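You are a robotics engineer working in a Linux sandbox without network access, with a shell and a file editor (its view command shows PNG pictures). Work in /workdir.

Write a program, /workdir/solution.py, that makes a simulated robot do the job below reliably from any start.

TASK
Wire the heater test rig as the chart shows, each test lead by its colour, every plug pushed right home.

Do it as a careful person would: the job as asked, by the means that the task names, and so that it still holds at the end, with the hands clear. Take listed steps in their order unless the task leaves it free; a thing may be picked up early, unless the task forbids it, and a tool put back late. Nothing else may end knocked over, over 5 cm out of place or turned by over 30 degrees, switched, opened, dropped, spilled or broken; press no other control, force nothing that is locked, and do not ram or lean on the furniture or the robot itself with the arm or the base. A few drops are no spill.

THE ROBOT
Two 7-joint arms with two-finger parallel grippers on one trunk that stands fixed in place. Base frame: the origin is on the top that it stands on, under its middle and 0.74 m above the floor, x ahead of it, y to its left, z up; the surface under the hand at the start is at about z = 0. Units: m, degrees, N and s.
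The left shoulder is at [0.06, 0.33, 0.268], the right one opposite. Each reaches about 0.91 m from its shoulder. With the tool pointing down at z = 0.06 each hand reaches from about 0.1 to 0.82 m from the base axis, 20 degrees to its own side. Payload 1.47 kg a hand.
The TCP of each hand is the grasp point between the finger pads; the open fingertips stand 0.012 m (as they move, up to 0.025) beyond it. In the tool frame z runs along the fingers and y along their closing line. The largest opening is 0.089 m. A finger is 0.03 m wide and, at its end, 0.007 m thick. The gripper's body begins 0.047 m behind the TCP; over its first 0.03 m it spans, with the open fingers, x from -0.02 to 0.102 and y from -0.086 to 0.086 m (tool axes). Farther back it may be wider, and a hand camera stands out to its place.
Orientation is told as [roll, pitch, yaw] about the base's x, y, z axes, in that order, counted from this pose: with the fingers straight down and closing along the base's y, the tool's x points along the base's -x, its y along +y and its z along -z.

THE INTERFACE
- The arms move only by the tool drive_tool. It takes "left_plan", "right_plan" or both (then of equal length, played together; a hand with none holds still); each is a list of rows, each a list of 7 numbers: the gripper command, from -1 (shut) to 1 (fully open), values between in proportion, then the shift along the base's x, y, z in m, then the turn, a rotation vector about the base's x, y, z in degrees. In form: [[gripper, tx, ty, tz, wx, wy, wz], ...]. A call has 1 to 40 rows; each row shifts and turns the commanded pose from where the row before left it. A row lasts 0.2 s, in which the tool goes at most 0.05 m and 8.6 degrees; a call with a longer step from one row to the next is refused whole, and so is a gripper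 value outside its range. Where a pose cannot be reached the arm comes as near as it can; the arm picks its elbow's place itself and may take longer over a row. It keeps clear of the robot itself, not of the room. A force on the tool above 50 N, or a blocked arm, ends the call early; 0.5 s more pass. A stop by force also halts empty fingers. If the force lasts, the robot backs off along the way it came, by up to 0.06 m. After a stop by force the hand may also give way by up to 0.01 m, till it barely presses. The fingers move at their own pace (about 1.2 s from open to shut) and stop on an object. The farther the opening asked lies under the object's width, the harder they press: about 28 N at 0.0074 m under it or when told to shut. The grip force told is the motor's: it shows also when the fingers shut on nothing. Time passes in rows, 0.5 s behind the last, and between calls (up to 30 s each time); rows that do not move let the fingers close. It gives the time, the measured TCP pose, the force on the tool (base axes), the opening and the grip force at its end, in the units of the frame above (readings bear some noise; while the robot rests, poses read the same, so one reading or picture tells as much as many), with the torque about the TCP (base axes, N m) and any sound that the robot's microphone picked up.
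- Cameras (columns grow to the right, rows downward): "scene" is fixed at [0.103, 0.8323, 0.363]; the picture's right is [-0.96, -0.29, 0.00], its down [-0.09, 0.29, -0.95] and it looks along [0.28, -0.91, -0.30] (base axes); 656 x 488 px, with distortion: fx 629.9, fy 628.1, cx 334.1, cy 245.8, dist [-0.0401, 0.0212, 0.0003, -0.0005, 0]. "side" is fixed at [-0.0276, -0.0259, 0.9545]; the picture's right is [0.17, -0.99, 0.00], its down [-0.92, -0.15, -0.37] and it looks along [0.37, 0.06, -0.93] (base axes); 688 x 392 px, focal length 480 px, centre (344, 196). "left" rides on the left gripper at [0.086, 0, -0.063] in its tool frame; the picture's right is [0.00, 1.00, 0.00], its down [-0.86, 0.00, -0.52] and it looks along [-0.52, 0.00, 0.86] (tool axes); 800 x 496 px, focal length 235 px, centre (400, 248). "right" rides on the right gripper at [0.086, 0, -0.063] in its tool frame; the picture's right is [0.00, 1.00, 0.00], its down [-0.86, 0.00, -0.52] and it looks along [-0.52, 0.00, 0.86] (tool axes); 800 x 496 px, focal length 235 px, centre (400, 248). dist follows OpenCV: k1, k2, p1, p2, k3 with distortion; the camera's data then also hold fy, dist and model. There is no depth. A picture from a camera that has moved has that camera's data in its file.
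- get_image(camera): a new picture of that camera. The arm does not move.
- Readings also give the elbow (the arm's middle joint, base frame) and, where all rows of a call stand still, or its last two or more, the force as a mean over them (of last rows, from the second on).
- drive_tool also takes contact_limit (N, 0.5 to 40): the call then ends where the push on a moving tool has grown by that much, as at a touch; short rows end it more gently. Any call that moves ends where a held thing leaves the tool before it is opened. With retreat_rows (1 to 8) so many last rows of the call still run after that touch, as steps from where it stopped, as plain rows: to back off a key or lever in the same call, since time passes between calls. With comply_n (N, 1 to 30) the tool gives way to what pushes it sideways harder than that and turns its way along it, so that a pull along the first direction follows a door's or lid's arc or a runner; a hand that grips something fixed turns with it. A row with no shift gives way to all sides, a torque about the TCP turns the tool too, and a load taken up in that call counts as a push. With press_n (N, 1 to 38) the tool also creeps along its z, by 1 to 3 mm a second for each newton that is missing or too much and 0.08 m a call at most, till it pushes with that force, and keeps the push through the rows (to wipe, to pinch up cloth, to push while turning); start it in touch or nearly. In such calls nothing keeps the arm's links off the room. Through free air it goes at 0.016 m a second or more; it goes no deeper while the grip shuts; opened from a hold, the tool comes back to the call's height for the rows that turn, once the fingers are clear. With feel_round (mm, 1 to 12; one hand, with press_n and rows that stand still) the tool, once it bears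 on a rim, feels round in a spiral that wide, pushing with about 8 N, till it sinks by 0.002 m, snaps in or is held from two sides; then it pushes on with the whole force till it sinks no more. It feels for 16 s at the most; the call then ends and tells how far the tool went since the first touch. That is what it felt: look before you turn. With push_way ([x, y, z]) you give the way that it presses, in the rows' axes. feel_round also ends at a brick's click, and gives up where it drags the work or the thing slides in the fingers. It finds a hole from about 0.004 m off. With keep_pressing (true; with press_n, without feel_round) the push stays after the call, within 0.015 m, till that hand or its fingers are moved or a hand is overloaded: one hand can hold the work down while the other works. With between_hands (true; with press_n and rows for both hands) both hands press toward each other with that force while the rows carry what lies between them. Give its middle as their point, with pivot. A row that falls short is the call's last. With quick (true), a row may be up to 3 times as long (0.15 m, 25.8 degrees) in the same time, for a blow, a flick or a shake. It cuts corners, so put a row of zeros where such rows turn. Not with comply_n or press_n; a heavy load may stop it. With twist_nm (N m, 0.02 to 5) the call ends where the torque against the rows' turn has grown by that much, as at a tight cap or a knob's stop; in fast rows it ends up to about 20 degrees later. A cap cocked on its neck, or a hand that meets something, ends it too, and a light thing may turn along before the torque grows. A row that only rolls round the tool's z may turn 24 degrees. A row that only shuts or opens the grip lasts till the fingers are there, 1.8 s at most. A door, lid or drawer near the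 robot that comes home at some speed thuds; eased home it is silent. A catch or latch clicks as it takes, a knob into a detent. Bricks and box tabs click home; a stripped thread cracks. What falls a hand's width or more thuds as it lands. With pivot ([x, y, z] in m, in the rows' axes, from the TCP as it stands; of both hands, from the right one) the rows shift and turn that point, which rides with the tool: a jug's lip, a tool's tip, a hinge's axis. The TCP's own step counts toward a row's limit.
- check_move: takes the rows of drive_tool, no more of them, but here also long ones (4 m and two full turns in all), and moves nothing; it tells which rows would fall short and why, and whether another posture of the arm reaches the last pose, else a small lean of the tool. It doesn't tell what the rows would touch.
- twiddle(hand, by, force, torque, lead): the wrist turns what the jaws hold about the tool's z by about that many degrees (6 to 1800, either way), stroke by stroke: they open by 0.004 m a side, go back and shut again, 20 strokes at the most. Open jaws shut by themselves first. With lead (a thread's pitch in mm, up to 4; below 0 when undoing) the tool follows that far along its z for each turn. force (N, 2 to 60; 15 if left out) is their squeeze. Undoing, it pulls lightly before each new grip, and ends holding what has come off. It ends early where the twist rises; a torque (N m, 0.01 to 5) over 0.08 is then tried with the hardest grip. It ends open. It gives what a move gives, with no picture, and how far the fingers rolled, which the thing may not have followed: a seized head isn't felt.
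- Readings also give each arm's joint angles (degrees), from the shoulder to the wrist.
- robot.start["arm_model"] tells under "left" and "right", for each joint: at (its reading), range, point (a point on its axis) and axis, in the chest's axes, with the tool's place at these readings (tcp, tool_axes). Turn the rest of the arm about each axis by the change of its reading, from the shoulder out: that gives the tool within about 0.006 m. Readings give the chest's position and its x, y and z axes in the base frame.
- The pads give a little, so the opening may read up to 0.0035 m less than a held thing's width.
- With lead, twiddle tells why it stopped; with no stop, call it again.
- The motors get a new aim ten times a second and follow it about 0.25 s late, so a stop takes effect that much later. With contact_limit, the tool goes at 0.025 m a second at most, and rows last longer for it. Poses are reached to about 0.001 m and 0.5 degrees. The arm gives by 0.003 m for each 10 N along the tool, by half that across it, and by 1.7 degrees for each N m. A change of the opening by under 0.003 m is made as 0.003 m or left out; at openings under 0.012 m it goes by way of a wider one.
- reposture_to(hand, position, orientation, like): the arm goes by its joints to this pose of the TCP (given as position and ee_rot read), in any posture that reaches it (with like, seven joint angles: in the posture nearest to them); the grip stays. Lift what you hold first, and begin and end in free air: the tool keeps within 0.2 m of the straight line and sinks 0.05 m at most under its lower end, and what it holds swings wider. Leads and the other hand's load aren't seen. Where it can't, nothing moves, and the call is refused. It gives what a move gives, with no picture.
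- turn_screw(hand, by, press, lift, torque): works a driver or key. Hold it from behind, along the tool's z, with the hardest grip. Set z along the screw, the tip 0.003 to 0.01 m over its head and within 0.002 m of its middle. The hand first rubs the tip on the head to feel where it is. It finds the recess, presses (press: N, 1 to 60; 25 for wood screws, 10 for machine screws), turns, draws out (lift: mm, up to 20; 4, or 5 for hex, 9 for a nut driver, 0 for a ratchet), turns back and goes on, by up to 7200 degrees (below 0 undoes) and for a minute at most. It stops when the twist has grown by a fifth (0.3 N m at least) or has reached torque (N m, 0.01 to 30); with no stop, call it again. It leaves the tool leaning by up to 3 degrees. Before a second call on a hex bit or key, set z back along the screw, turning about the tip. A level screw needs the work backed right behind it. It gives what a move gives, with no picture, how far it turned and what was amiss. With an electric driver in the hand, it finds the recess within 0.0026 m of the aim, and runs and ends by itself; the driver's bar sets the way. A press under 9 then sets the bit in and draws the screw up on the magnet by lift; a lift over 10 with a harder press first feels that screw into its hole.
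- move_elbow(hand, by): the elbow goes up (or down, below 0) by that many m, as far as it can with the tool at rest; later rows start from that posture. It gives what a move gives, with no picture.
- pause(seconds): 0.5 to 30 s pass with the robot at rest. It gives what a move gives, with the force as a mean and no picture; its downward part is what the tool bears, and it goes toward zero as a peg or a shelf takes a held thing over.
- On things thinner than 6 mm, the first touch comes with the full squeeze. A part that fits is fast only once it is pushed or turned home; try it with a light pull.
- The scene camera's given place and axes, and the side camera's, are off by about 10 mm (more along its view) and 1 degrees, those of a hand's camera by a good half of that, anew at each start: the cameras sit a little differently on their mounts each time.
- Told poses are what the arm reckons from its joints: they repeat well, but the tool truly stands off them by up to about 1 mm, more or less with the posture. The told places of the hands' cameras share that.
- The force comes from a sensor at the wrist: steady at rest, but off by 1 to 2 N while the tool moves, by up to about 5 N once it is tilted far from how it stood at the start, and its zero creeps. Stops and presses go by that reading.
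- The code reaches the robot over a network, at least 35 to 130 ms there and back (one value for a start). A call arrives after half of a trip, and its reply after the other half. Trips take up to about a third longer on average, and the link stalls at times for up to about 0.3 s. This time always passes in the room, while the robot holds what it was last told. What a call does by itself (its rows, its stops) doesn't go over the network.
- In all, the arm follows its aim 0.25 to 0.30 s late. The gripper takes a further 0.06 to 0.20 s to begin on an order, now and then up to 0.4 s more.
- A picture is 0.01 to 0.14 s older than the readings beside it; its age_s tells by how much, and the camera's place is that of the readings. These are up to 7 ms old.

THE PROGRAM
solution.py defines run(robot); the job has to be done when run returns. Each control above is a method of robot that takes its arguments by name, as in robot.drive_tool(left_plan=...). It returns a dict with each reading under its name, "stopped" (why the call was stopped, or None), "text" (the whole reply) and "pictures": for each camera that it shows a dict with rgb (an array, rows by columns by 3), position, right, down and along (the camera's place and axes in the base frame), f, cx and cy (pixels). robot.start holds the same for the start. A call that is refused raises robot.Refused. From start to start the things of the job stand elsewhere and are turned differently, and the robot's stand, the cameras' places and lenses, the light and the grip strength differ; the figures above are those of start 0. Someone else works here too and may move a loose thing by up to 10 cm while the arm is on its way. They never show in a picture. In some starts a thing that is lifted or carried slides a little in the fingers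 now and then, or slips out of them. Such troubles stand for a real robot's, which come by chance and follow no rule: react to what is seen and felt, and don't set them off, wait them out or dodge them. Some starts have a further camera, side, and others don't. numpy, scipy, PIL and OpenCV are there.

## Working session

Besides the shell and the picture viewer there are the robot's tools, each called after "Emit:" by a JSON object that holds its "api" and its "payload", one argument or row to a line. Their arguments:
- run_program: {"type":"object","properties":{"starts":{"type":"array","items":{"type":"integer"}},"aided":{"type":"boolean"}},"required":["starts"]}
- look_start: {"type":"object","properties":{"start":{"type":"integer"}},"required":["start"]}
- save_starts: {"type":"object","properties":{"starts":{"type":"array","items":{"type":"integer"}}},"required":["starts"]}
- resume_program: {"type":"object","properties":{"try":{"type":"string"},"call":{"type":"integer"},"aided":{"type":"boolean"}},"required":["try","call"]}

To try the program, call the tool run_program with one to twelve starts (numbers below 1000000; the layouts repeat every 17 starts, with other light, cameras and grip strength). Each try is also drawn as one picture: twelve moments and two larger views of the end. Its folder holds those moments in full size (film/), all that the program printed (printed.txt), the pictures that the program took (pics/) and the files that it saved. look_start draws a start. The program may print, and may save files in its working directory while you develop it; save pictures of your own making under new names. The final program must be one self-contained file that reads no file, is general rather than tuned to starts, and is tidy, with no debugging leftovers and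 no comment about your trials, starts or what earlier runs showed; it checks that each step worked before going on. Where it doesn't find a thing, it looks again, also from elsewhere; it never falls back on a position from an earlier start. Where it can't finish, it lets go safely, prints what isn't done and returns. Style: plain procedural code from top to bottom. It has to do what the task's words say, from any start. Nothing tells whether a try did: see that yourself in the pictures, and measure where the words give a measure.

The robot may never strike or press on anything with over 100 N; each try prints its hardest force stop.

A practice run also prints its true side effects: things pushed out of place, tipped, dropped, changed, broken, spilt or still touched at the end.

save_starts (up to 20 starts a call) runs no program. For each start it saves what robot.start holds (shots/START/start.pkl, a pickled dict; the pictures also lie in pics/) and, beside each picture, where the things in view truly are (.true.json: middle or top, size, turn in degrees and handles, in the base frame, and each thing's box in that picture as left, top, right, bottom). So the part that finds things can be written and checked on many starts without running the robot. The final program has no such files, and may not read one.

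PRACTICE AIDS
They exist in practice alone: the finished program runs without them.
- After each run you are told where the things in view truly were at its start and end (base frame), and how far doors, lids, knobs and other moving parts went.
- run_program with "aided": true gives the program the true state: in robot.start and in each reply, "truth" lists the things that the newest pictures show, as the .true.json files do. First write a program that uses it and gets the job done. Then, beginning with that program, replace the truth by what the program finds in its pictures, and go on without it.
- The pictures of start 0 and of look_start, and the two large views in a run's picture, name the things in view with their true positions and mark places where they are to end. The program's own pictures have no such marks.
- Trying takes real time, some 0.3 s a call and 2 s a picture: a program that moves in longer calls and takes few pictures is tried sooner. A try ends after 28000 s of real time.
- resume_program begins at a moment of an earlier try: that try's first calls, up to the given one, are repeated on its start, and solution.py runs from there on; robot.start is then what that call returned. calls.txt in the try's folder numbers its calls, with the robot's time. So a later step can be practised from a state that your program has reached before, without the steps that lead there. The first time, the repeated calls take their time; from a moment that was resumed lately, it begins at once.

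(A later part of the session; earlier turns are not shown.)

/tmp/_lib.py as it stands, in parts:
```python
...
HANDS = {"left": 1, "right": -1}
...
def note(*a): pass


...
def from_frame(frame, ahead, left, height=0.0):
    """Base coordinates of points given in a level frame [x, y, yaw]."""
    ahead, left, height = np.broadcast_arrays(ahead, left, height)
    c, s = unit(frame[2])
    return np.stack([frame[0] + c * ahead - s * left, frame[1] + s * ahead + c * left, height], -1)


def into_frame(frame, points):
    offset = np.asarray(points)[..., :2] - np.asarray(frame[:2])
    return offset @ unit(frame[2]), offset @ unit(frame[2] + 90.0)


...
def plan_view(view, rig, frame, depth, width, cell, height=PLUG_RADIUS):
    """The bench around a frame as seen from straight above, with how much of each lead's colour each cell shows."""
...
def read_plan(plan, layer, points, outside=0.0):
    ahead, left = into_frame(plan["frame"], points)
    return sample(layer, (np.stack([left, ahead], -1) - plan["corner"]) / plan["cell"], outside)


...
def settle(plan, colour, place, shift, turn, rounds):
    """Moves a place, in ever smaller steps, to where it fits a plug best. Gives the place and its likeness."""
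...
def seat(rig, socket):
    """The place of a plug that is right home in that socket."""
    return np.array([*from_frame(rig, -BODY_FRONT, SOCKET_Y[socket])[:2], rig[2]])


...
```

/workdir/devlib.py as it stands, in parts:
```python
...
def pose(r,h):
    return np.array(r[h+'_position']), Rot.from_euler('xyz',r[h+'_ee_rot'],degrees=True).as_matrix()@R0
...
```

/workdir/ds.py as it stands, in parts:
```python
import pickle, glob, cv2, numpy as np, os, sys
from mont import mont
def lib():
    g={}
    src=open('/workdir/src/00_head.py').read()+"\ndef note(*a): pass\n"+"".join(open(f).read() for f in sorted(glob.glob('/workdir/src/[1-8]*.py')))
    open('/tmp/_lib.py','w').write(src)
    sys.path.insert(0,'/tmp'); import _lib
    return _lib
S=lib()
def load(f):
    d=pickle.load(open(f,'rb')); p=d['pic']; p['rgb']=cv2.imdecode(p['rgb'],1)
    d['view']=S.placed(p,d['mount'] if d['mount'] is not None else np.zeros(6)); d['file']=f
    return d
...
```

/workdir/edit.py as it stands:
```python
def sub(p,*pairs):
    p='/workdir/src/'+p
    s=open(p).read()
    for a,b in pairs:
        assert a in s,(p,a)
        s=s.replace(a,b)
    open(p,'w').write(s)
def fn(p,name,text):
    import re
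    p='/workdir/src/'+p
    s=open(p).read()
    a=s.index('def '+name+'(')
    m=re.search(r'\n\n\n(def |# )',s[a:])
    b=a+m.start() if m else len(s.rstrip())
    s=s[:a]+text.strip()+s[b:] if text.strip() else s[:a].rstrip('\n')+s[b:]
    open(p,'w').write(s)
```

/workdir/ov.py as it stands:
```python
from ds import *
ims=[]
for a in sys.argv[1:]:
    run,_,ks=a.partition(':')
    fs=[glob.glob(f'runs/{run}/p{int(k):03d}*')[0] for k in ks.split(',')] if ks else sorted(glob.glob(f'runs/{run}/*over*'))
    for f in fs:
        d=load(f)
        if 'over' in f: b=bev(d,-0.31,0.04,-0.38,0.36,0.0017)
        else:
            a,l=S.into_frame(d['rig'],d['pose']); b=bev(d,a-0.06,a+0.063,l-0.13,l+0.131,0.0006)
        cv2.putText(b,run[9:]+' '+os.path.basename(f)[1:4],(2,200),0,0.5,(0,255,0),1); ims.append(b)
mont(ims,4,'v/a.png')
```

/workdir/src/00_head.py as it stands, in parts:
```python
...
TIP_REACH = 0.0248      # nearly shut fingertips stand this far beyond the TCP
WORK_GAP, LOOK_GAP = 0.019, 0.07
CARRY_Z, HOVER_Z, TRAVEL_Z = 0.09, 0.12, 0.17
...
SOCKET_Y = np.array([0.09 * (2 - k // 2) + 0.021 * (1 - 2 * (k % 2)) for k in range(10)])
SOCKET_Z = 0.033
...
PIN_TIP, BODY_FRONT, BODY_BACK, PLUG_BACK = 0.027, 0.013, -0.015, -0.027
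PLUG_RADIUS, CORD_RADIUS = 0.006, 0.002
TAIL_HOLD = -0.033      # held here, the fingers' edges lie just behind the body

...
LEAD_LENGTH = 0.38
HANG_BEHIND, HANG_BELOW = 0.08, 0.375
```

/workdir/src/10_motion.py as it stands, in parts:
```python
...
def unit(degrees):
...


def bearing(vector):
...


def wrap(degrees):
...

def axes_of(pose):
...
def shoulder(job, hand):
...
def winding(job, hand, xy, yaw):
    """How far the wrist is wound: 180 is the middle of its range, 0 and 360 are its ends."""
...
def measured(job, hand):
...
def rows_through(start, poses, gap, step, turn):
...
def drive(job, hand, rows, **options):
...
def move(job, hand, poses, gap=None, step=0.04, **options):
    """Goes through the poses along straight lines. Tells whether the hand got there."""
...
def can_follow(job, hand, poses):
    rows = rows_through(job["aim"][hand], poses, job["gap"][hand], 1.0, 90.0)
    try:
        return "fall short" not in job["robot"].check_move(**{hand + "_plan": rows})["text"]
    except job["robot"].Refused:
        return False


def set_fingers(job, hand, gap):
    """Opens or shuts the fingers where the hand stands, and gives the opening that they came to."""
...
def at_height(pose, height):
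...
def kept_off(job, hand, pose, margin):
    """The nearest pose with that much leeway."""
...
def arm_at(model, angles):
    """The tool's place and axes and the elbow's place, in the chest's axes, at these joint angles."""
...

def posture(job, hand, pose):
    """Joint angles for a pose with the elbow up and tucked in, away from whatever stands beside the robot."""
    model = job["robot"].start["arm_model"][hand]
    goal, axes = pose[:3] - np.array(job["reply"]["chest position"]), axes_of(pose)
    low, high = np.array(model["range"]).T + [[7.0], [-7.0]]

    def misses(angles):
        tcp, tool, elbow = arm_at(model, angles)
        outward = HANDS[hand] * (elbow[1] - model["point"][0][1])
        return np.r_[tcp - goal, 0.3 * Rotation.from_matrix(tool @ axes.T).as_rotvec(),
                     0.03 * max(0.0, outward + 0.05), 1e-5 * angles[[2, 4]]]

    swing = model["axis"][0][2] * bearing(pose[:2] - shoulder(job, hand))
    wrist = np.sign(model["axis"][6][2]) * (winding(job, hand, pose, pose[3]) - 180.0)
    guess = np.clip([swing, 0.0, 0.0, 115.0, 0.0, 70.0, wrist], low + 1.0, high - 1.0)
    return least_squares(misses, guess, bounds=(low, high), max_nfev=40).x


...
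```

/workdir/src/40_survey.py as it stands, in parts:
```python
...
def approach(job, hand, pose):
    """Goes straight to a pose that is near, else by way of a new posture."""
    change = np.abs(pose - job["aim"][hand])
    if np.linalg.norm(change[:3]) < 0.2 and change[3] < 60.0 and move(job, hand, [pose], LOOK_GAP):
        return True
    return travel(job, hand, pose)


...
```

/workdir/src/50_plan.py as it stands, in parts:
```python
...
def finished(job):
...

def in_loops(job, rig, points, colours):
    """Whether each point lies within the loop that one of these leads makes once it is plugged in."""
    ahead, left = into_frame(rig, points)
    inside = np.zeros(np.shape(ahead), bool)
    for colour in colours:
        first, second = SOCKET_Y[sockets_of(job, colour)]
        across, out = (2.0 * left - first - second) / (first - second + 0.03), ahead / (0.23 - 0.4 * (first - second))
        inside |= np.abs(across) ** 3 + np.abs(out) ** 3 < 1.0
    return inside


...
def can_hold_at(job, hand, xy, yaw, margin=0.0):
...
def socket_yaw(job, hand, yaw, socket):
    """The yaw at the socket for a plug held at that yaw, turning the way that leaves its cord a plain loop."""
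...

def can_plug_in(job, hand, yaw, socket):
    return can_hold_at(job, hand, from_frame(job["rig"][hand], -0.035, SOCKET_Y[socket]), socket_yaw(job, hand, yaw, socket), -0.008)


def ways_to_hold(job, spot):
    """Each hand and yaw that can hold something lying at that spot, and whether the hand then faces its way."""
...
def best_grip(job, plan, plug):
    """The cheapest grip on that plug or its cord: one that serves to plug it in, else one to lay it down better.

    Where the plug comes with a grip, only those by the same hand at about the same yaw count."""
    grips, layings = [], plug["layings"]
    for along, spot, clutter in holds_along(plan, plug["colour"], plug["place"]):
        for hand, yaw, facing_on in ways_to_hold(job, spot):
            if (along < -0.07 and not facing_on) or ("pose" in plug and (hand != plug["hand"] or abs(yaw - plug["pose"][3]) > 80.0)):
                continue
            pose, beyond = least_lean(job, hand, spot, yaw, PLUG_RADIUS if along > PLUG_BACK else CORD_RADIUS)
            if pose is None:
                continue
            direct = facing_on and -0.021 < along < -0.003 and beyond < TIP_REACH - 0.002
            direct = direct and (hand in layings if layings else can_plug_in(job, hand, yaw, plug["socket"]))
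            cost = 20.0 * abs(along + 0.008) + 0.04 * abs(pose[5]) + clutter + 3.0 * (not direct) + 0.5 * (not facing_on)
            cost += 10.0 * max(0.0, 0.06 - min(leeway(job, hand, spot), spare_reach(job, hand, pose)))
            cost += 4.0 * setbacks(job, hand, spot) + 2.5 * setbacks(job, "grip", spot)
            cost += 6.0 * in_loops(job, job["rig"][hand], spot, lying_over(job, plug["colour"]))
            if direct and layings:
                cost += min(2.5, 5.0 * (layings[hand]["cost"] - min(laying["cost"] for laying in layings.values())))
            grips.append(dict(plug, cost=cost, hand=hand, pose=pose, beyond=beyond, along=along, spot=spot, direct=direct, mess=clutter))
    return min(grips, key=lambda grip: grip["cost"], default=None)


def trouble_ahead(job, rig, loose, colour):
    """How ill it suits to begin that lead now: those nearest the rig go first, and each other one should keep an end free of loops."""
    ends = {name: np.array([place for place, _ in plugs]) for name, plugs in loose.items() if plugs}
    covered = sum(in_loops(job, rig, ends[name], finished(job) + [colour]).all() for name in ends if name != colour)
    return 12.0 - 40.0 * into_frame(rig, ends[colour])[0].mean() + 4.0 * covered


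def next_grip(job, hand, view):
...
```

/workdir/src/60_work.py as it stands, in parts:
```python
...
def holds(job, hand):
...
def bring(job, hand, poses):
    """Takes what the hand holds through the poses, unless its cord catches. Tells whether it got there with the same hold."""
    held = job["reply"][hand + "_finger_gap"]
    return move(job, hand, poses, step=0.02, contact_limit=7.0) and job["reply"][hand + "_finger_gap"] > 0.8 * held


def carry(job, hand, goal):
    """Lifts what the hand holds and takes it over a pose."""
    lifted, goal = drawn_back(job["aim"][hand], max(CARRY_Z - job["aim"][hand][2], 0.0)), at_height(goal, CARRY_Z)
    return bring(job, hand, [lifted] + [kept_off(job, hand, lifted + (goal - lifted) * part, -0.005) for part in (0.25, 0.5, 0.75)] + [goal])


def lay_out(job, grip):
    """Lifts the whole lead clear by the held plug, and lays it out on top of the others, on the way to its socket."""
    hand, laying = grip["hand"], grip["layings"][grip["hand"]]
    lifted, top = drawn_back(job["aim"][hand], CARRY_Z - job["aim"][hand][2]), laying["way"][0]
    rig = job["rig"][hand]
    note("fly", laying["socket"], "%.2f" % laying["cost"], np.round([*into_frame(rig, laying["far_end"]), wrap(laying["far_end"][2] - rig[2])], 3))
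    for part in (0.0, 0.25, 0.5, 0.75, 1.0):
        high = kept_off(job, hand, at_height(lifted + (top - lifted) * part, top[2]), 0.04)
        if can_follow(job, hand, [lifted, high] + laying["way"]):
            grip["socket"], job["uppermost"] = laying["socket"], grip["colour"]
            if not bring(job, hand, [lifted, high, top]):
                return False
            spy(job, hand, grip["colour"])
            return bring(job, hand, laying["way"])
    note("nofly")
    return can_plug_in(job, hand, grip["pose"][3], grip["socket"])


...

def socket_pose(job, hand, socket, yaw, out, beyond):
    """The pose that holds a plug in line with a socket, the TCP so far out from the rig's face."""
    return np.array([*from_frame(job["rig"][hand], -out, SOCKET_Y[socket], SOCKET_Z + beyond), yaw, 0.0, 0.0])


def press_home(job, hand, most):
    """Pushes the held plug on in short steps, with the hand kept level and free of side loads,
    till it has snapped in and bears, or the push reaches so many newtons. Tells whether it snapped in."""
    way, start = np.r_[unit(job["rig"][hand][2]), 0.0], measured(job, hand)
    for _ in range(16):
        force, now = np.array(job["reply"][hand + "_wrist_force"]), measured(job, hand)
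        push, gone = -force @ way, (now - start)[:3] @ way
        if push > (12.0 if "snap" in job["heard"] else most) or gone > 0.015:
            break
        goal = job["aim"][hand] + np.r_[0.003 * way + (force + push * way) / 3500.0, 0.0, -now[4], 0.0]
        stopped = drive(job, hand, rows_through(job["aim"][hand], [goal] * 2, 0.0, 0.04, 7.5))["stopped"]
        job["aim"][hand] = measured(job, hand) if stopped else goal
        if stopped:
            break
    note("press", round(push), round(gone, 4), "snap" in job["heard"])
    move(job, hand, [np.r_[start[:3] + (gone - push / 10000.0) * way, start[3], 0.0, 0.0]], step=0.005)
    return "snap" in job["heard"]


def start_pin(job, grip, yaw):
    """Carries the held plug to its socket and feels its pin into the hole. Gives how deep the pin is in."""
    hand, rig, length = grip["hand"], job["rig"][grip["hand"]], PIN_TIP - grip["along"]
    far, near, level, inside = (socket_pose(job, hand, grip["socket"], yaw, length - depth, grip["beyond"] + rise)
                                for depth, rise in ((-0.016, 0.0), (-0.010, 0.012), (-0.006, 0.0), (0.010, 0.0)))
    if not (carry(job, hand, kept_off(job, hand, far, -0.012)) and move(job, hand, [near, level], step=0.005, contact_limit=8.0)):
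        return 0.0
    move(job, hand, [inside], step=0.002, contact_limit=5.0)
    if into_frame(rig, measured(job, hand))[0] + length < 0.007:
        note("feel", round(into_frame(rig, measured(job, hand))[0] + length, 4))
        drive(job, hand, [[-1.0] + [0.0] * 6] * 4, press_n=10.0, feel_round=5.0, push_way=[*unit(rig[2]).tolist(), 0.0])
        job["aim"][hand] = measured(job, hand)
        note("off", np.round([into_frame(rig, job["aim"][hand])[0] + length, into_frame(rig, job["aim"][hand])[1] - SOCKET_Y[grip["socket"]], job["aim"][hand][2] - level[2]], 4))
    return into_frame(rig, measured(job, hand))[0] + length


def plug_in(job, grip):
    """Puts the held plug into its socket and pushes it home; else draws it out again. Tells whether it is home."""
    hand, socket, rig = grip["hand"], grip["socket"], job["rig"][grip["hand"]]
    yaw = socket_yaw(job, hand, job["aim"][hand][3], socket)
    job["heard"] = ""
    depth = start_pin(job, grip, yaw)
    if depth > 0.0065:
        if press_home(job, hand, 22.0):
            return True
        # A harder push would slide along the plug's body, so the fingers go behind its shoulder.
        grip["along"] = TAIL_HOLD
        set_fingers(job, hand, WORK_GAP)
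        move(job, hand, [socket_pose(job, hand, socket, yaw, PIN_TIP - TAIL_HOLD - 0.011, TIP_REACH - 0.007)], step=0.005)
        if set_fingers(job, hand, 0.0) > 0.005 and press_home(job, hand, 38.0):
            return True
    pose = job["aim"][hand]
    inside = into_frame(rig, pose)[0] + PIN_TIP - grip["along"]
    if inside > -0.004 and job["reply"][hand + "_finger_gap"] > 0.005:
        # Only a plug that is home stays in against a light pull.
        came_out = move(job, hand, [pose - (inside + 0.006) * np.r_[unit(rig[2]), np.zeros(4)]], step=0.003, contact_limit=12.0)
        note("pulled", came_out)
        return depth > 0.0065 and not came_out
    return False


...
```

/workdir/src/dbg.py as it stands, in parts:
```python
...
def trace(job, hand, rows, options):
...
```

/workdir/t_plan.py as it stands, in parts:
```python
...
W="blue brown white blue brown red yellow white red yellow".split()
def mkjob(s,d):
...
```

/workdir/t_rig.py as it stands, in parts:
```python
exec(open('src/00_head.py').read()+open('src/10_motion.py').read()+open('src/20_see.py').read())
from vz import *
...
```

View /workdir/v/a.png

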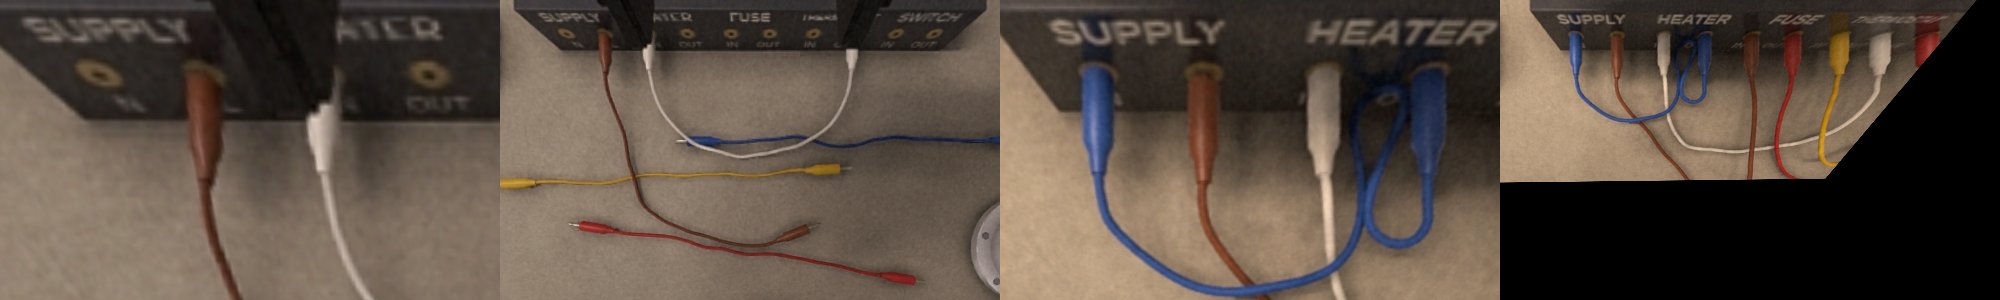

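View /workdir/v/b.png

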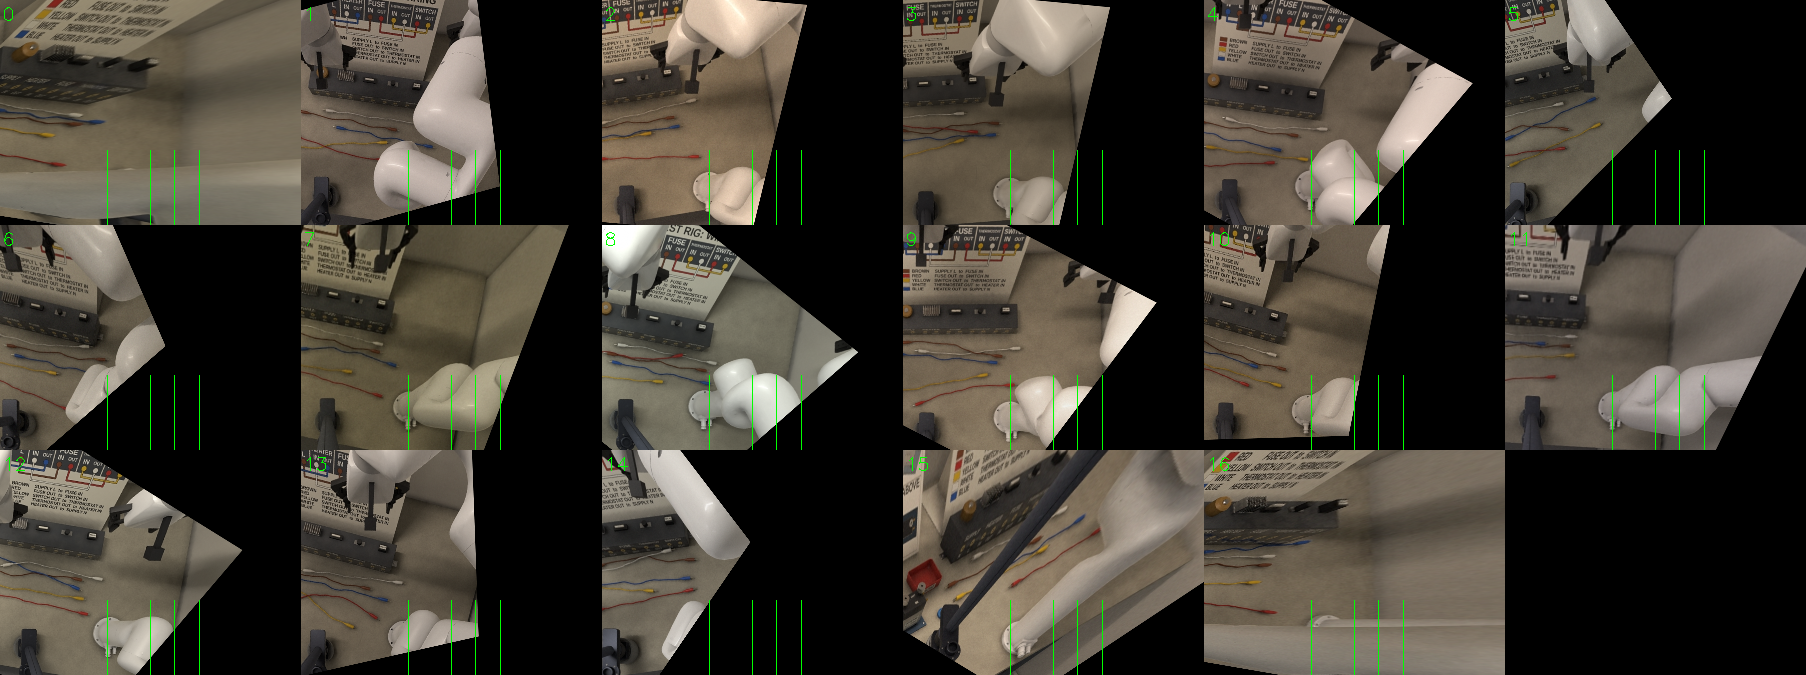

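```bash
cd /workdir && awk '/shot p033/,/shot p034/' runs/014_start25/log.txt | sed 's/, /,/g' | cut -c1-260 | sed -n 6,13p; cat > t_out.py <<'E'
import re,glob,sys,numpy as np
for f in sorted(sum([glob.glob(f'runs/{g}*/log.txt') for g in sys.argv[2:]],[])):
    out=[]
    for l in open(f):
        m=re.match(r'   ([\d.]+) ([r]) (\d+) (\[.*?\]) (\[.*?\]) F .* el (\[.*?\]) q (\[.*?\])',l)
        if m:
            p,o,e,q=[np.array(eval(m.group(k))) for k in (4,5,6,7)]
            if e[1]<-float(sys.argv[1]): out.append('%d:%d(b%d r%d z%d)'%(float(m.group(1)),-100*e[1],np.degrees(np.arctan2(p[1]+.33,p[0]-.06)),100*np.hypot(p[0]-.06,p[1]+.33),100*p[2]))
    print(f[5:-8],*out[:9])
E
python3 t_out.py 0.375 014; python3 -c "
import pickle;st=pickle.load(open('shots/0/start.pkl','rb'));print(st['arm_model']['right']['range'])"; python3 ov.py 014_start25:24,26,28,30,32,34,36,38,40,42,44,49 014_start23:34,39,41,43,45,50
```

```text
   685.4 l 1 [0.1408,-0.0614,0.0255] [0.5,0.0,-72.7] F [-0.5,-0.2,0.4] gap 0.0116 el [0.07,0.23,0.55] q [86,10,-8,144,2,26,-176]   
took 0.0116 0.0003
   696.3 l 16 [0.2152,-0.2357,0.0905] [0.3,-0.3,-21.9] F [-0.1,0.0,0.3] gap 0.0116 el [0.09,0.14,0.49] q [83,31,-10,98,6,51,-131] {'contact_limit': 7.0}  
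lay down [-0.204  0.12  57.165]
   709.4 l 17 [0.139,0.0587,0.0895] [0.0,0.5,46.8] F [-0.6,-0.3,-0.3] gap 0.0116 el [0.07,0.4,0.56] q [86,-24,-14,165,-8,38,-54] {'contact_limit': 7.0}  
   712.7 l 13 [0.1387,0.0586,0.0293] [0.0,0.5,46.8] F [-0.1,-0.4,0.6] gap 0.0116 el [0.07,0.33,0.57] q [87,-9,-15,167,-5,21,-56] {'contact_limit': 4.0}  
   713.7 l 1 [0.1386,0.0587,0.0292] [0.0,0.5,46.7] F [-0.1,-0.4,0.5] gap 0.0197 el [0.07,0.33,0.57] q [87,-9,-15,167,-5,21,-56]   
   715.4 l 5 [0.1386,0.0595,0.1202] [-0.1,0.5,46.7] F [-0.1,0.0,-0.1] gap 0.0191 el [0.06,0.43,0.55] q [86,-29,-14,163,-9,46,-53]   
014_start17 48:40(b49 r34 z13) 51:41(b49 r34 z17) 586:43(b44 r40 z9) 589:42(b43 r40 z5) 591:42(b42 r41 z5) 594:42(b41 r41 z5) 595:42(b41 r41 z5) 596:42(b41 r41 z5) 597:42(b41 r41 z5)
014_start18 55:46(b42 r29 z14) 58:48(b42 r29 z16) 122:41(b15 r24 z8) 124:42(b13 r27 z8) 126:39(b12 r27 z5) 128:38(b12 r28 z5) 132:38(b11 r29 z5) 133:38(b11 r29 z5) 134:38(b11 r29 z5)
014_start23 49:44(b50 r28 z13) 51:45(b49 r29 z17) 115:43(b39 r26 z8) 117:44(b35 r28 z8) 119:40(b34 r29 z5) 121:39(b32 r29 z5) 125:38(b31 r30 z5) 126:38(b31 r30 z5) 127:38(b31 r30 z5)
014_start25 39:41(b61 r29 z16) 40:42(b61 r29 z17) 43:40(b51 r27 z12) 49:39(b52 r28 z11) 52:46(b58 r28 z14) 55:46(b59 r29 z16) 122:44(b37 r23 z8) 124:46(b35 r23 z9) 126:42(b33 r23 z5)
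[[-175.0, 175.0], [-116.0, 118.0], [-175.0, 175.0], [-3.0, 181.0], [-175.0, 175.0], [-95.0, 178.0], [-175.0, 175.0]]
```

View /workdir/v/a.png

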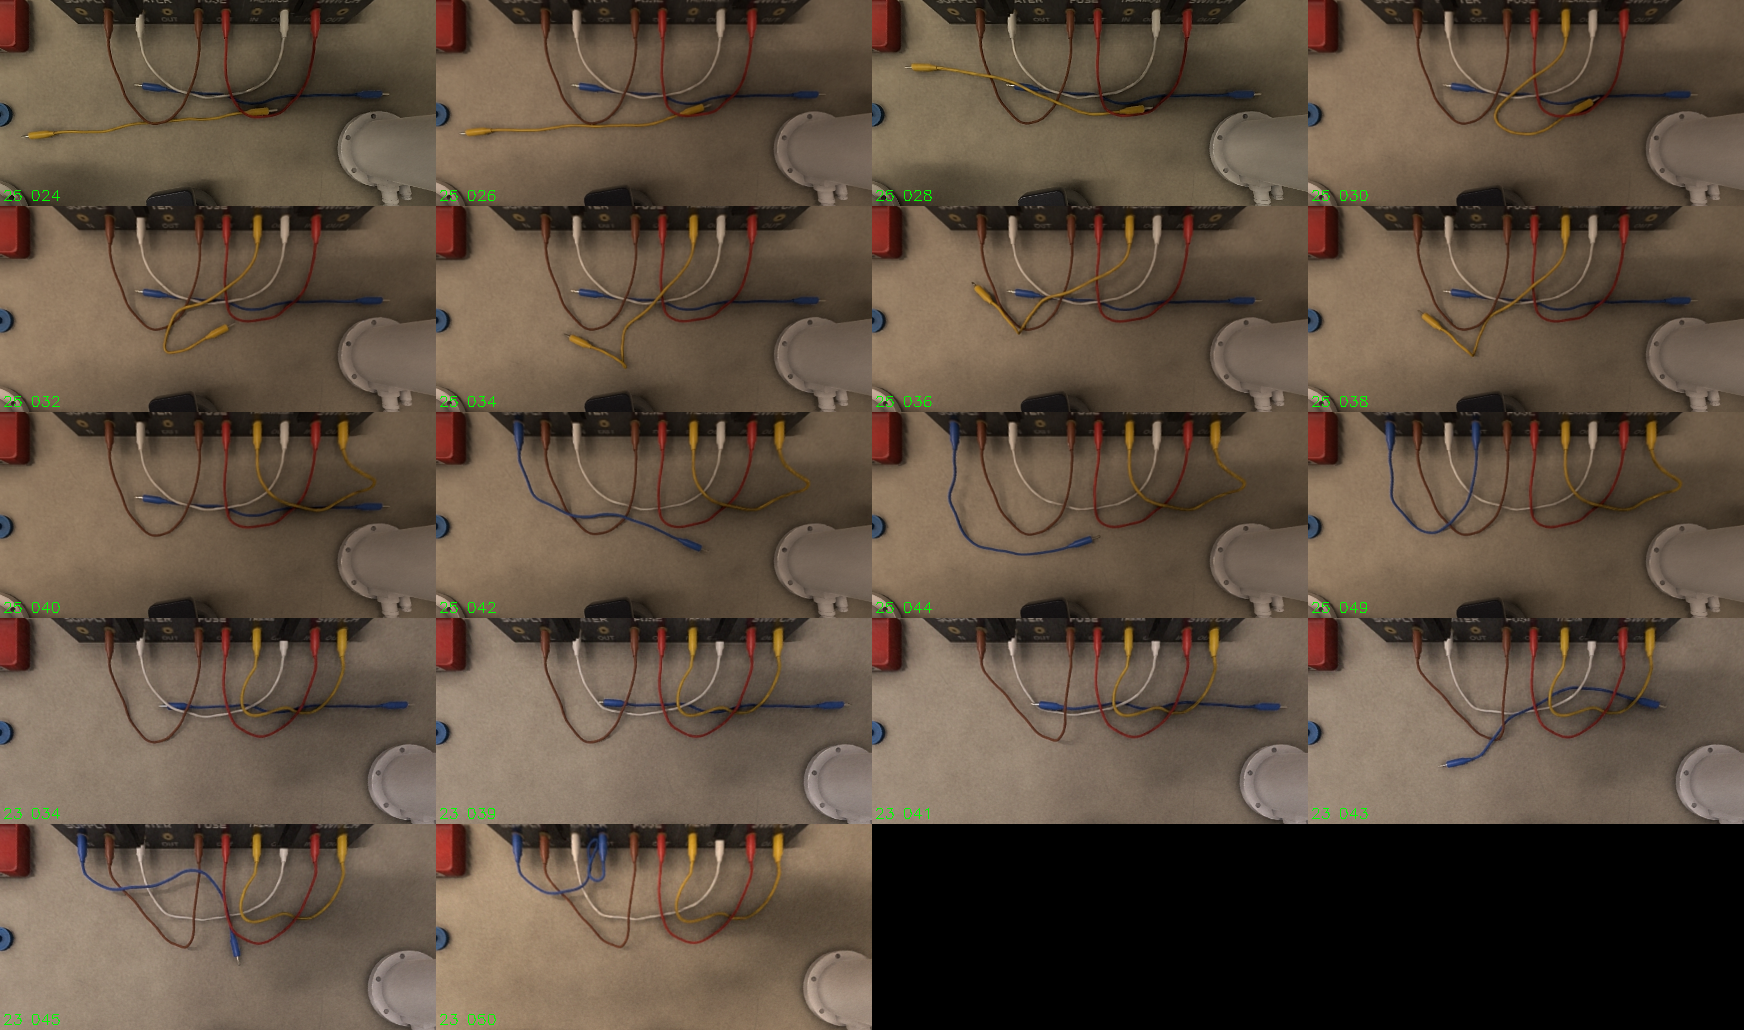

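```bash
cd /workdir && grep "PROBE left" runs/011_start8/log.txt | grep -E "left (12 -22|12 0|45 -60|45 -22) " | sed -E 's/left hand would fall short: row ([0-9]+)[0-9, ]*/\1 /' | awk '{printf "%s %s z%s r%.3f | ", $3,$4,$5,0.27-0.005*($7-2)}'; echo
cat > /tmp/e5.py <<'E'
import sys; sys.path.insert(0,'/workdir')
from edit import *
fn('10_motion.py','posture','''
def posture(job, hand, pose, guess=None):
    """Joint angles for a pose with the elbow up and tucked in, away from whatever stands beside the robot."""
    model = job["robot"].start["arm_model"][hand]
    goal, axes = pose[:3] - np.array(job["reply"]["chest position"]), axes_of(pose)
    low, high = np.array(model["range"]).T + [[7.0], [-7.0]]

    def misses(angles):
        tcp, tool, elbow = arm_at(model, angles)
        return np.r_[tcp - goal, 0.3 * Rotation.from_matrix(tool @ axes.T).as_rotvec(),
                     0.03 * max(0.0, outward(job, hand, elbow) + 0.05), 2e-5 * angles[[2, 4]], 1e-4 * max(0.0, abs(angles[0]) - 110.0)]

    if guess is None:
        swing = model["axis"][0][2] * bearing(pose[:2] - shoulder(job, hand))
        wrist = np.sign(model["axis"][6][2]) * (winding(job, hand, pose, pose[3]) - 180.0)
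        guess = [swing, 0.0, 0.0, 115.0, 0.0, 70.0, wrist]
    return least_squares(misses, np.clip(guess, low + 1.0, high - 1.0), bounds=(low, high), max_nfev=40).x
''')
sub('10_motion.py',('def posture(','''def outward(job, hand, point):
    return HANDS[hand] * (point[1] - shoulder(job, hand)[1])


def posture('''))
E
python3 /tmp/e5.py; cat > t_post.py <<'E'
from t_plan import *
job=mkjob(0,{'rig':None}); h='right'; m=job['robot'].start['arm_model'][h]
t=time.time();n=0
for z in (0.17,0.41):
 for b in (10,30,50,70,88):
  out=[]
  for r in (0.29,0.36,0.44,0.55):
    p=np.array([*(S.shoulder(job,h)+r*S.unit(b)),z,b+300,0,0]); q=S.posture(job,h,p); n+=1
    tcp,_,e=S.arm_at(m,q); out.append('%d %s e%d'%(-100*e[1],q[[0,1,2,6]].round().astype(int).tolist(),1e3*np.linalg.norm(tcp+[0,0,.268]-p[:3])))
  print(z,b,*out,sep=' | ')
print((time.time()-t)/n)
E
python3 t_post.py
```

```text
12 0 z0.17 r0.200 | 12 0 z0.11 r0.175 | 12 0 z0.052 r0.180 | 12 0 z0.025 r0.180 | 12 -22 z0.17 r0.215 | 12 -22 z0.11 r0.160 | 12 -22 z0.052 r0.170 | 12 -22 z0.025 r0.175 | 45 -22 z0.17 r0.240 | 45 -22 z0.11 r0.175 | 45 -22 z0.052 r0.175 | 45 -22 z0.025 r0.175 | 45 -60 z0.17 r0.185 | 45 -60 z0.11 r0.180 | 45 -60 z0.052 r0.175 | 45 -60 z0.025 r0.175 | 
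0.17 | 10 | 28 [-12, -35, 22, -132] e0 | 28 [-20, -19, 29, -129] e0 | 32 [-3, -2, 13, -120] e0 | 28 [24, 19, -15, -124] e0
0.17 | 30 | 28 [-6, -39, 34, -140] e0 | 28 [-8, -21, 37, -132] e0 | 30 [23, -2, 7, -120] e0 | 25 [30, 18, 0, -120] e0
0.17 | 50 | 28 [-1, -48, 47, -151] e0 | 29 [0, -25, 47, -138] e0 | 29 [47, -2, 3, -120] e0 | 22 [50, 18, 0, -120] e0
0.17 | 70 | 28 [1, -66, 58, -165] e0 | 31 [12, -29, 55, -143] e0 | 28 [69, -2, 1, -120] e0 | 19 [70, 18, 0, -120] e0
0.17 | 88 | 41 [35, -49, 49, -152] e0 | 36 [68, -18, 19, -126] e0 | 28 [88, -2, 0, -120] e0 | 18 [88, 18, 0, -120] e0
0.41 | 10 | 28 [-15, -35, 16, -131] e0 | 28 [-22, -23, 24, -129] e0 | 30 [-37, -7, 43, -124] e0 | 28 [22, 20, -17, -123] e0
0.41 | 30 | 28 [-10, -39, 24, -139] e0 | 28 [-13, -25, 31, -133] e0 | 30 [-2, -6, 29, -123] e0 | 25 [30, 20, 0, -120] e0
0.41 | 50 | 28 [-7, -44, 31, -148] e0 | 28 [-6, -30, 39, -139] e0 | 30 [30, -6, 18, -121] e0 | 21 [50, 20, 0, -120] e0
0.41 | 70 | 28 [-5, -53, 36, -159] e0 | 28 [-3, -38, 46, -148] e0 | 30 [60, -5, 9, -121] e0 | 19 [70, 20, 0, -120] e0
0.41 | 88 | 30 [1, -60, 37, -168] e0 | 33 [16, -37, 46, -148] e0 | 30 [87, -5, 1, -120] e0 | 18 [88, 20, 0, -120] e0
0.01831265687942505
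```

```bash
cd /workdir && cat > t_chk.py <<'E'
from t_plan import *
S.note=lambda *a:None
def shoulder_of(plan,colour,place):
    ahead,left=np.arange(-0.05,0.0,0.0005),np.arange(-0.009,0.0091,0.0005)
    widths=S.read_plan(plan,plan["layers"][colour],S.from_frame(place,ahead[:,None],left[None,:])).sum(1)
    outs=np.arange(-0.008,0.014,0.0002)
    shapes=np.interp(ahead+outs[:,None],[S.PLUG_BACK-0.001,S.PLUG_BACK+0.001,S.BODY_BACK],[S.CORD_RADIUS,0.0036,S.PLUG_RADIUS])
    fits=[np.corrcoef(s,widths)[0,1] for s in shapes]
    return outs[np.argmax(fits)],max(fits)
for run in sorted(sum([glob.glob(f'runs/{g}*') for g in sys.argv[1:]],[])):
    fs=sorted(glob.glob(run+'/*check*'))[-3:]; out=[]
    for f,ks in zip(fs,((0,1,2),(3,4,5,6),(7,8,9))):
        d=load(f); job=mkjob(0,d)
        for k in ks:
            place=S.seat(d['rig'],k); plan=S.plan_view(d['view'],d['rig'],place,0.16,0.12,0.0006,S.SOCKET_Z)
            fit,sc=S.settle(plan,W[k],place,0.005,2.0,9)
            if sc<0.5: out.append('   -   '); continue
            o,c=shoulder_of(plan,W[k],place)
            out.append('%4.1f/%2d'%(o*1e3,c*99))
    print(run[5:],*out)
E
python3 t_chk.py 012 014 2>/dev/null
```

```text
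012_start17 -1.2/94 -2.2/97 -1.4/98 -2.2/98 -2.2/97 -2.2/98 -2.4/97 -1.6/98 -2.2/97 -2.2/98
012_start18 -2.2/97 -2.6/98 -0.8/98 -0.8/98 -1.8/98 -2.2/97 -2.6/97 -0.4/97    -    -0.4/98
012_start23 -2.2/97 -2.2/93 -1.2/97 -0.8/97  4.4/97 -1.2/98 -1.4/97 -2.8/97 -1.6/97 -1.2/97
012_start25    -       -    -2.2/97    -       -    -6.8/83    -       -       -       -   
012_start28 -2.2/98 -1.8/97 -1.2/97 -2.2/98 -2.8/97 -2.2/98 -0.8/97 -1.2/97 -1.8/97 -1.8/98
012_start29 -0.8/97  8.2/92  0.6/93 -2.2/97 -2.8/97    -       -    -2.2/97    -    -1.4/98
012_start30 -0.8/97 -1.2/96 -1.2/98 -1.2/97 -0.2/91 -2.2/97 -2.2/97 -0.0/97 -1.8/97 -1.6/98
012_start32 -2.8/97 -1.8/98 -1.2/98    -    -2.2/98    -       -    -2.8/97    -       -   
014_start17 -2.2/98 -2.2/97 -2.8/97 -1.8/97 -2.2/97 -1.8/97 -1.2/97 -3.2/97 -1.8/98 -1.2/98
014_start18 -2.8/98 -2.8/97 -1.8/97 -2.2/97 -2.2/98 -1.8/97 -0.2/97 -0.4/98 -0.8/97 -1.2/98
014_start23 -3.2/97  0.8/97 -1.8/97 -4.2/97 -2.8/97 -1.2/98 -2.2/97 -2.4/97 -2.2/97 -1.2/97
014_start25 -2.2/97 -2.2/97  0.2/97 -2.2/98 -2.2/97 -1.6/97 -2.8/97 -3.2/96 -2.2/97 -3.2/97
```

```bash
cd /workdir && cat > t_rel.py <<'E'
import re,glob,sys,numpy as np
R=[]
for f in sorted(sum([glob.glob(f'runs/{g}*/log.txt') for g in sys.argv[1:]],[])):
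    L=open(f).read().split('\n')
    for a,b in zip(L,L[1:]):
        if a.startswith('press'):
            m=re.match(r'   ([\d.]+) ([lr]) (\d+) (\[.*?\]) (\[.*?\]) F (\[.*?\])',b)
            yaw=np.radians(eval(m.group(5))[2]); F=eval(m.group(6))
            R.append((int(a.split()[1]),round(F[0]*np.cos(yaw)+F[1]*np.sin(yaw),1)))
R=np.array(R)
for lo,hi in ((0,15),(15,19),(19,24),(24,30),(30,50)):
    k=(R[:,0]>=lo)&(R[:,0]<hi)
    if k.any(): print(lo,hi,k.sum(),np.percentile(R[k,1],[0,10,50,90,100]).round(1))
E
python3 t_rel.py 012 014
```

```text
0 15 32 [-9.8 -3.4  2.   4.7  8.7]
15 19 50 [-3.4 -0.1  3.   5.   8.8]
19 24 27 [-15.3   1.9   4.    6.3   8. ]
24 30 9 [-3.9 -0.7  4.2  6.   6.9]
30 50 2 [ 2.5  3.3  6.4  9.5 10.3]
```

```bash
cd /workdir && cat > /tmp/e6.py <<'E'
import sys; sys.path.insert(0,'/workdir')
from edit import *
sub('00_head.py',('HANG_BEHIND, HANG_BELOW = 0.08, 0.375','HANG_BEHIND, HANG_BELOW = 0.068, 0.378'))
fn('10_motion.py','travel','''
def reposture(job, hand, pose, angles):
    """Takes the arm by its joints to a pose, in the posture nearest to these angles. Tells whether the robot would."""
    try:
        job["reply"] = job["robot"].reposture_to(hand=hand, position=pose[:3].tolist(), like=angles.tolist(),
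                                                 orientation=[float(wrap(a)) for a in pose[:2:-1]])
        trace(job, hand, [], "reposture")
    except job["robot"].Refused as refusal:
        note("refused", refusal)
        return False
    job["aim"][hand] = measured(job, hand)
    return True


def tuck_in(job, hand):
    """Brings an elbow that has drifted outward back in, in steps so small that the hand stays in its place."""
    pose = job["aim"][hand]
    for _ in range(3):
        angles, drift = np.array(job["reply"][hand + "_joint angles"]), outward(job, hand, job["reply"][hand + "_elbow"])
        if drift < 0.0 or pose[2] < CARRY_Z - 0.01:
            return
        better = posture(job, hand, pose, angles)
        gain = drift - outward(job, hand, arm_at(job["robot"].start["arm_model"][hand], better)[2])
        if gain < 0.03 or not reposture(job, hand, pose, angles + (better - angles) * min(1.0, 25.0 / np.abs(better - angles).max())):
            return


def glide(job, hand, poses, gap=None, step=0.04, **options):
    """Like move, but in short stretches, between which the elbow is kept in."""
    for goal in poses:
        start = job["aim"][hand]
        count = int(np.ceil(np.linalg.norm((goal - start) / [0.09, 0.09, 0.2, 120.0, 20.0, 20.0])))
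        for k in range(1, count + 1):
            tuck_in(job, hand)
            if not move(job, hand, [start + (goal - start) * k / count], gap, step, **options):
                return False
    return True


def travel(job, hand, pose):
    """Takes the empty hand through free air to a pose, in a good posture. Tells whether it got there."""
    pose = np.array(pose, float)
    if job["aim"][hand][2] < TRAVEL_Z - 0.005:
        move(job, hand, [kept_off(job, hand, at_height(job["aim"][hand], height), margin) for height, margin in ((HOVER_Z, 0.02), (TRAVEL_Z, 0.06))])
    over = kept_off(job, hand, at_height(pose, max(pose[2], TRAVEL_Z)), 0.06)
    if not reposture(job, hand, over, posture(job, hand, over)) or np.abs(job["aim"][hand] - over)[3] > 30.0:
        return False
    return move(job, hand, [pose], LOOK_GAP)
''')
sub('10_motion.py',('''        return "fall short" not in job["robot"].check_move(**{hand + "_plan": rows})["text"]''',
'''        text = job["robot"].check_move(**{hand + "_plan": rows})["text"]
        "fall short" in text and note("   push", text, np.round(poses, 2).tolist())
        return "fall short" not in text'''))
sub('40_survey.py',('change[3] < 60.0 and move(job','change[3] < 60.0 and glide(job'))
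sub('50_plan.py',
 ('''def can_plug_in(job, hand, yaw, socket):
    return can_hold_at(job, hand, from_frame(job["rig"][hand], -0.035, SOCKET_Y[socket]), socket_yaw(job, hand, yaw, socket), -0.008)''',
  '''def can_plug_in(job, hand, yaw, socket, along=BODY_HOLD):
    before = from_frame(job["rig"][hand], along - PIN_TIP - 0.01, SOCKET_Y[socket])
    return can_hold_at(job, hand, before, socket_yaw(job, hand, yaw, socket), -0.013)'''),
 ('can_plug_in(job, hand, yaw, plug["socket"]))','can_plug_in(job, hand, yaw, plug["socket"], along))'),
 ('abs(along + 0.008)','abs(along - BODY_HOLD)'),
 ('def in_loops(job, rig, points, colours):','def in_loops(job, rig, points, colours, margin=0.015):'),
 ('(first - second + 0.03), ahead / (0.23 - 0.4 * (first - second))','(first - second + 2.0 * margin), ahead / (0.215 + margin - 0.4 * (first - second))'))
fn('50_plan.py','trouble_ahead','''
def trouble_ahead(job, rig, loose, colour):
    """How ill it suits to begin that lead now: those nearest the rig go first, and each other one should keep an end free to be taken."""
    buried = [all(in_loops(job, rig, place, finished(job) + [colour], 0.025) or not ways_to_hold(job, place) for place, _ in plugs)
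              for name, plugs in loose.items() if name != colour]
    return 12.0 - 40.0 * np.mean([into_frame(rig, place)[0] for place, _ in loose[colour]]) + 5.0 * sum(buried)
''')
sub('00_head.py',('TAIL_HOLD =','BODY_HOLD = -0.008      # held here, the fingers stay clear of the socket\nTAIL_HOLD ='))
sub('60_work.py',
 ('return move(job, hand, poses, step=0.02, contact_limit=7.0)','return glide(job, hand, poses, step=0.02, contact_limit=7.0)'),
 ('''lifted + (goal - lifted) * part, -0.005) for part in (0.25, 0.5, 0.75)]''','''lifted + (goal - lifted) * part, 0.012) for part in parts]'''),
 ('''at_height(goal, CARRY_Z)
''','''at_height(goal, CARRY_Z)
    parts = np.linspace(0.0, 1.0, 2 + int(np.linalg.norm((goal - lifted)[:2]) / 0.07))[1:-1]
'''),
 ('''    for part in (0.0, 0.25, 0.5, 0.75, 1.0):
        high = kept_off(job, hand, at_height(lifted + (top - lifted) * part, top[2]), 0.04)
        if can_follow(job, hand, [lifted, high] + laying["way"]):''','''    for part in (0.0, 0.25, 0.5, 0.75, 1.0):
        high = kept_off(job, hand, at_height(lifted + (top - lifted) * part, top[2]), 0.04)
        if can_follow(job, hand, [lifted, high, top]):'''),
 ('''            return bring(job, hand, laying["way"])''','''            return all([bring(job, hand, [pose]) or holds(job, hand) for pose in laying["way"][1:]])'''),
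 ('kept_off(job, hand, far, -0.012)','far'),('(-0.016, 0.0), (-0.010, 0.012)','(-0.013, 0.0), (-0.010, 0.012)'),
)
fn('60_work.py','press_home','''
def press_home(job, hand, most):
    """Pushes the held plug on in short steps, with the hand kept level and free of side loads,
    till it has snapped in and bears, or the push reaches so many newtons. Tells whether it snapped in."""
    way, start, onward = np.r_[unit(job["rig"][hand][2]), 0.0], measured(job, hand), 0.0
    for _ in range(24):
        force, now = np.array(job["reply"][hand + "_wrist_force"]), measured(job, hand)
        push, gone = -force @ way, (now - start)[:3] @ way
        if push > (12.0 if "snap" in job["heard"] else most) or gone > 0.015:
            break
        side_load = force + push * way
        onward = 0.0 if onward and np.linalg.norm(side_load) > 2.5 else 0.003
        goal = job["aim"][hand] + np.r_[onward * way + side_load / 3500.0, 0.0, -now[4], 0.0]
        # A pin that binds comes free when it is wiggled a little.
        wiggle = [goal + [-0.0008 * c * way[1], 0.0008 * c * way[0], 0.0016 * s, 0.0, 0.0, 0.0]
                  for c, s in unit(np.arange(0.0, 360.0, 45.0)).T if push > 14.0]
        stopped = drive(job, hand, rows_through(job["aim"][hand], [goal, *wiggle, goal], 0.0, 0.04, 7.5))["stopped"]
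        job["aim"][hand] = measured(job, hand) if stopped else goal
        if stopped:
            break
    note("press", round(push), round(gone, 4), "snap" in job["heard"])
    move(job, hand, [np.r_[start[:3] + (gone + 0.0025 - push / 10000.0) * way, start[3], 0.0, 0.0]], step=0.005)
    return "snap" in job["heard"]


def hold_in_socket(job, hand, socket, along):
    """Takes a new hold on the plug that sticks in a socket. Tells whether the fingers found it."""
    set_fingers(job, hand, WORK_GAP)
    pose = socket_pose(job, hand, socket, job["aim"][hand][3], PIN_TIP - along - 0.011, TIP_REACH - 0.007)
    move(job, hand, [pose], step=0.005)
    return set_fingers(job, hand, 0.0) > 0.005


def push_from_behind(job, hand, socket):
    """Pushes a plug home by the shoulder behind its body, where the fingers can't slide. Tells whether it snapped in."""
    return hold_in_socket(job, hand, socket, TAIL_HOLD) and press_home(job, hand, 38.0)


def pull_back(job, hand, distance):
    return move(job, hand, [job["aim"][hand] - distance * np.r_[unit(job["rig"][hand][2]), np.zeros(4)]], step=0.003, contact_limit=30.0)
''')
fn('60_work.py','plug_in','''
def plug_in(job, grip):
    """Puts the held plug into its socket and pushes it home; else draws it out again. Tells whether it is home."""
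    hand, socket = grip["hand"], grip["socket"]
    job["heard"] = ""
    depth = start_pin(job, grip, socket_yaw(job, hand, job["aim"][hand][3], socket))
    if depth is None:
        return False
    if depth < 0.0065:
        pull_back(job, hand, max(depth, 0.0) + 0.008)
        return False
    for distance in (0.007, 0.03):
        if press_home(job, hand, 22.0) or push_from_behind(job, hand, socket):
            return True
        if not hold_in_socket(job, hand, socket, BODY_HOLD):
            return False
        pull_back(job, hand, distance)
        note("pulled")
    return False
''')
sub('60_work.py',('''contact_limit=8.0)):
        return 0.0''','''contact_limit=8.0)):
        return None'''),
 ('Gives how deep the pin is in."""','Gives how deep the pin is in, or None if it never got there."""'))
fn('60_work.py','socket_pose','''
def socket_pose(job, hand, socket, yaw, out, beyond):
    """The pose, at about that yaw, that holds a plug in line with a socket, the TCP so far out from the rig's face."""
    rig = job["rig"][hand]
    return np.array([*from_frame(rig, -out, SOCKET_Y[socket], SOCKET_Z + beyond), yaw + wrap(rig[2] - yaw), 0.0, 0.0])
''')
E
python3 /tmp/e6.py; grep -n "def handle" -A40 src/60_work.py | head -50
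```

```text
218:def handle(job, grip):
219-    """One go at a plug: plugs it in if it can be held for that, else lays it down better."""
220-    tell("plan", grip)
221-    grip = close_in(job, grip)
222-    if grip is None:
223-        return
224-    if not take(job, grip):
225-        job["setbacks"].append(("grip", grip["spot"]))
226-    elif grip["direct"] and (not grip["layings"] or lay_out(job, grip)) and plug_in(job, grip):
227-        job["seated"].add(grip["socket"])
228-        note("SEATED")
229-    else:
230-        job["setbacks"].append(("grip", grip["spot"]))
231-        lay_down(job, grip)
232-    let_go(job, grip["hand"])
233-
234-
235-def seated_fit(job, hand, view, socket):
236-    """How much a plug of the right colour shows in that socket, and how far it stands out from being home."""
237-    rig = job["rig"][hand]
238-    place, colour = seat(rig, socket), job["wiring"][socket]
239-    fit, score = settle(plan_view(view, rig, place, 0.16, 0.12, 0.0006, SOCKET_Z), colour, place, 0.005, 2.0, 9)
240-    return score, -into_frame(place, fit)[0]
241-
242-
243-def inspect(job):
244-    for sockets in ((0, 1, 2), (3, 4, 5, 6), (7, 8, 9)):
245-        hand, view = view_from(job, 0.01, SOCKET_Y[list(sockets)].mean(), 0.14, 0, "check")
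246-        if view:
247-            note("check", *["%d:%.2f/%.1f" % (k, *np.multiply(seated_fit(job, hand, view, k), [1, 1000])) for k in sockets])
```

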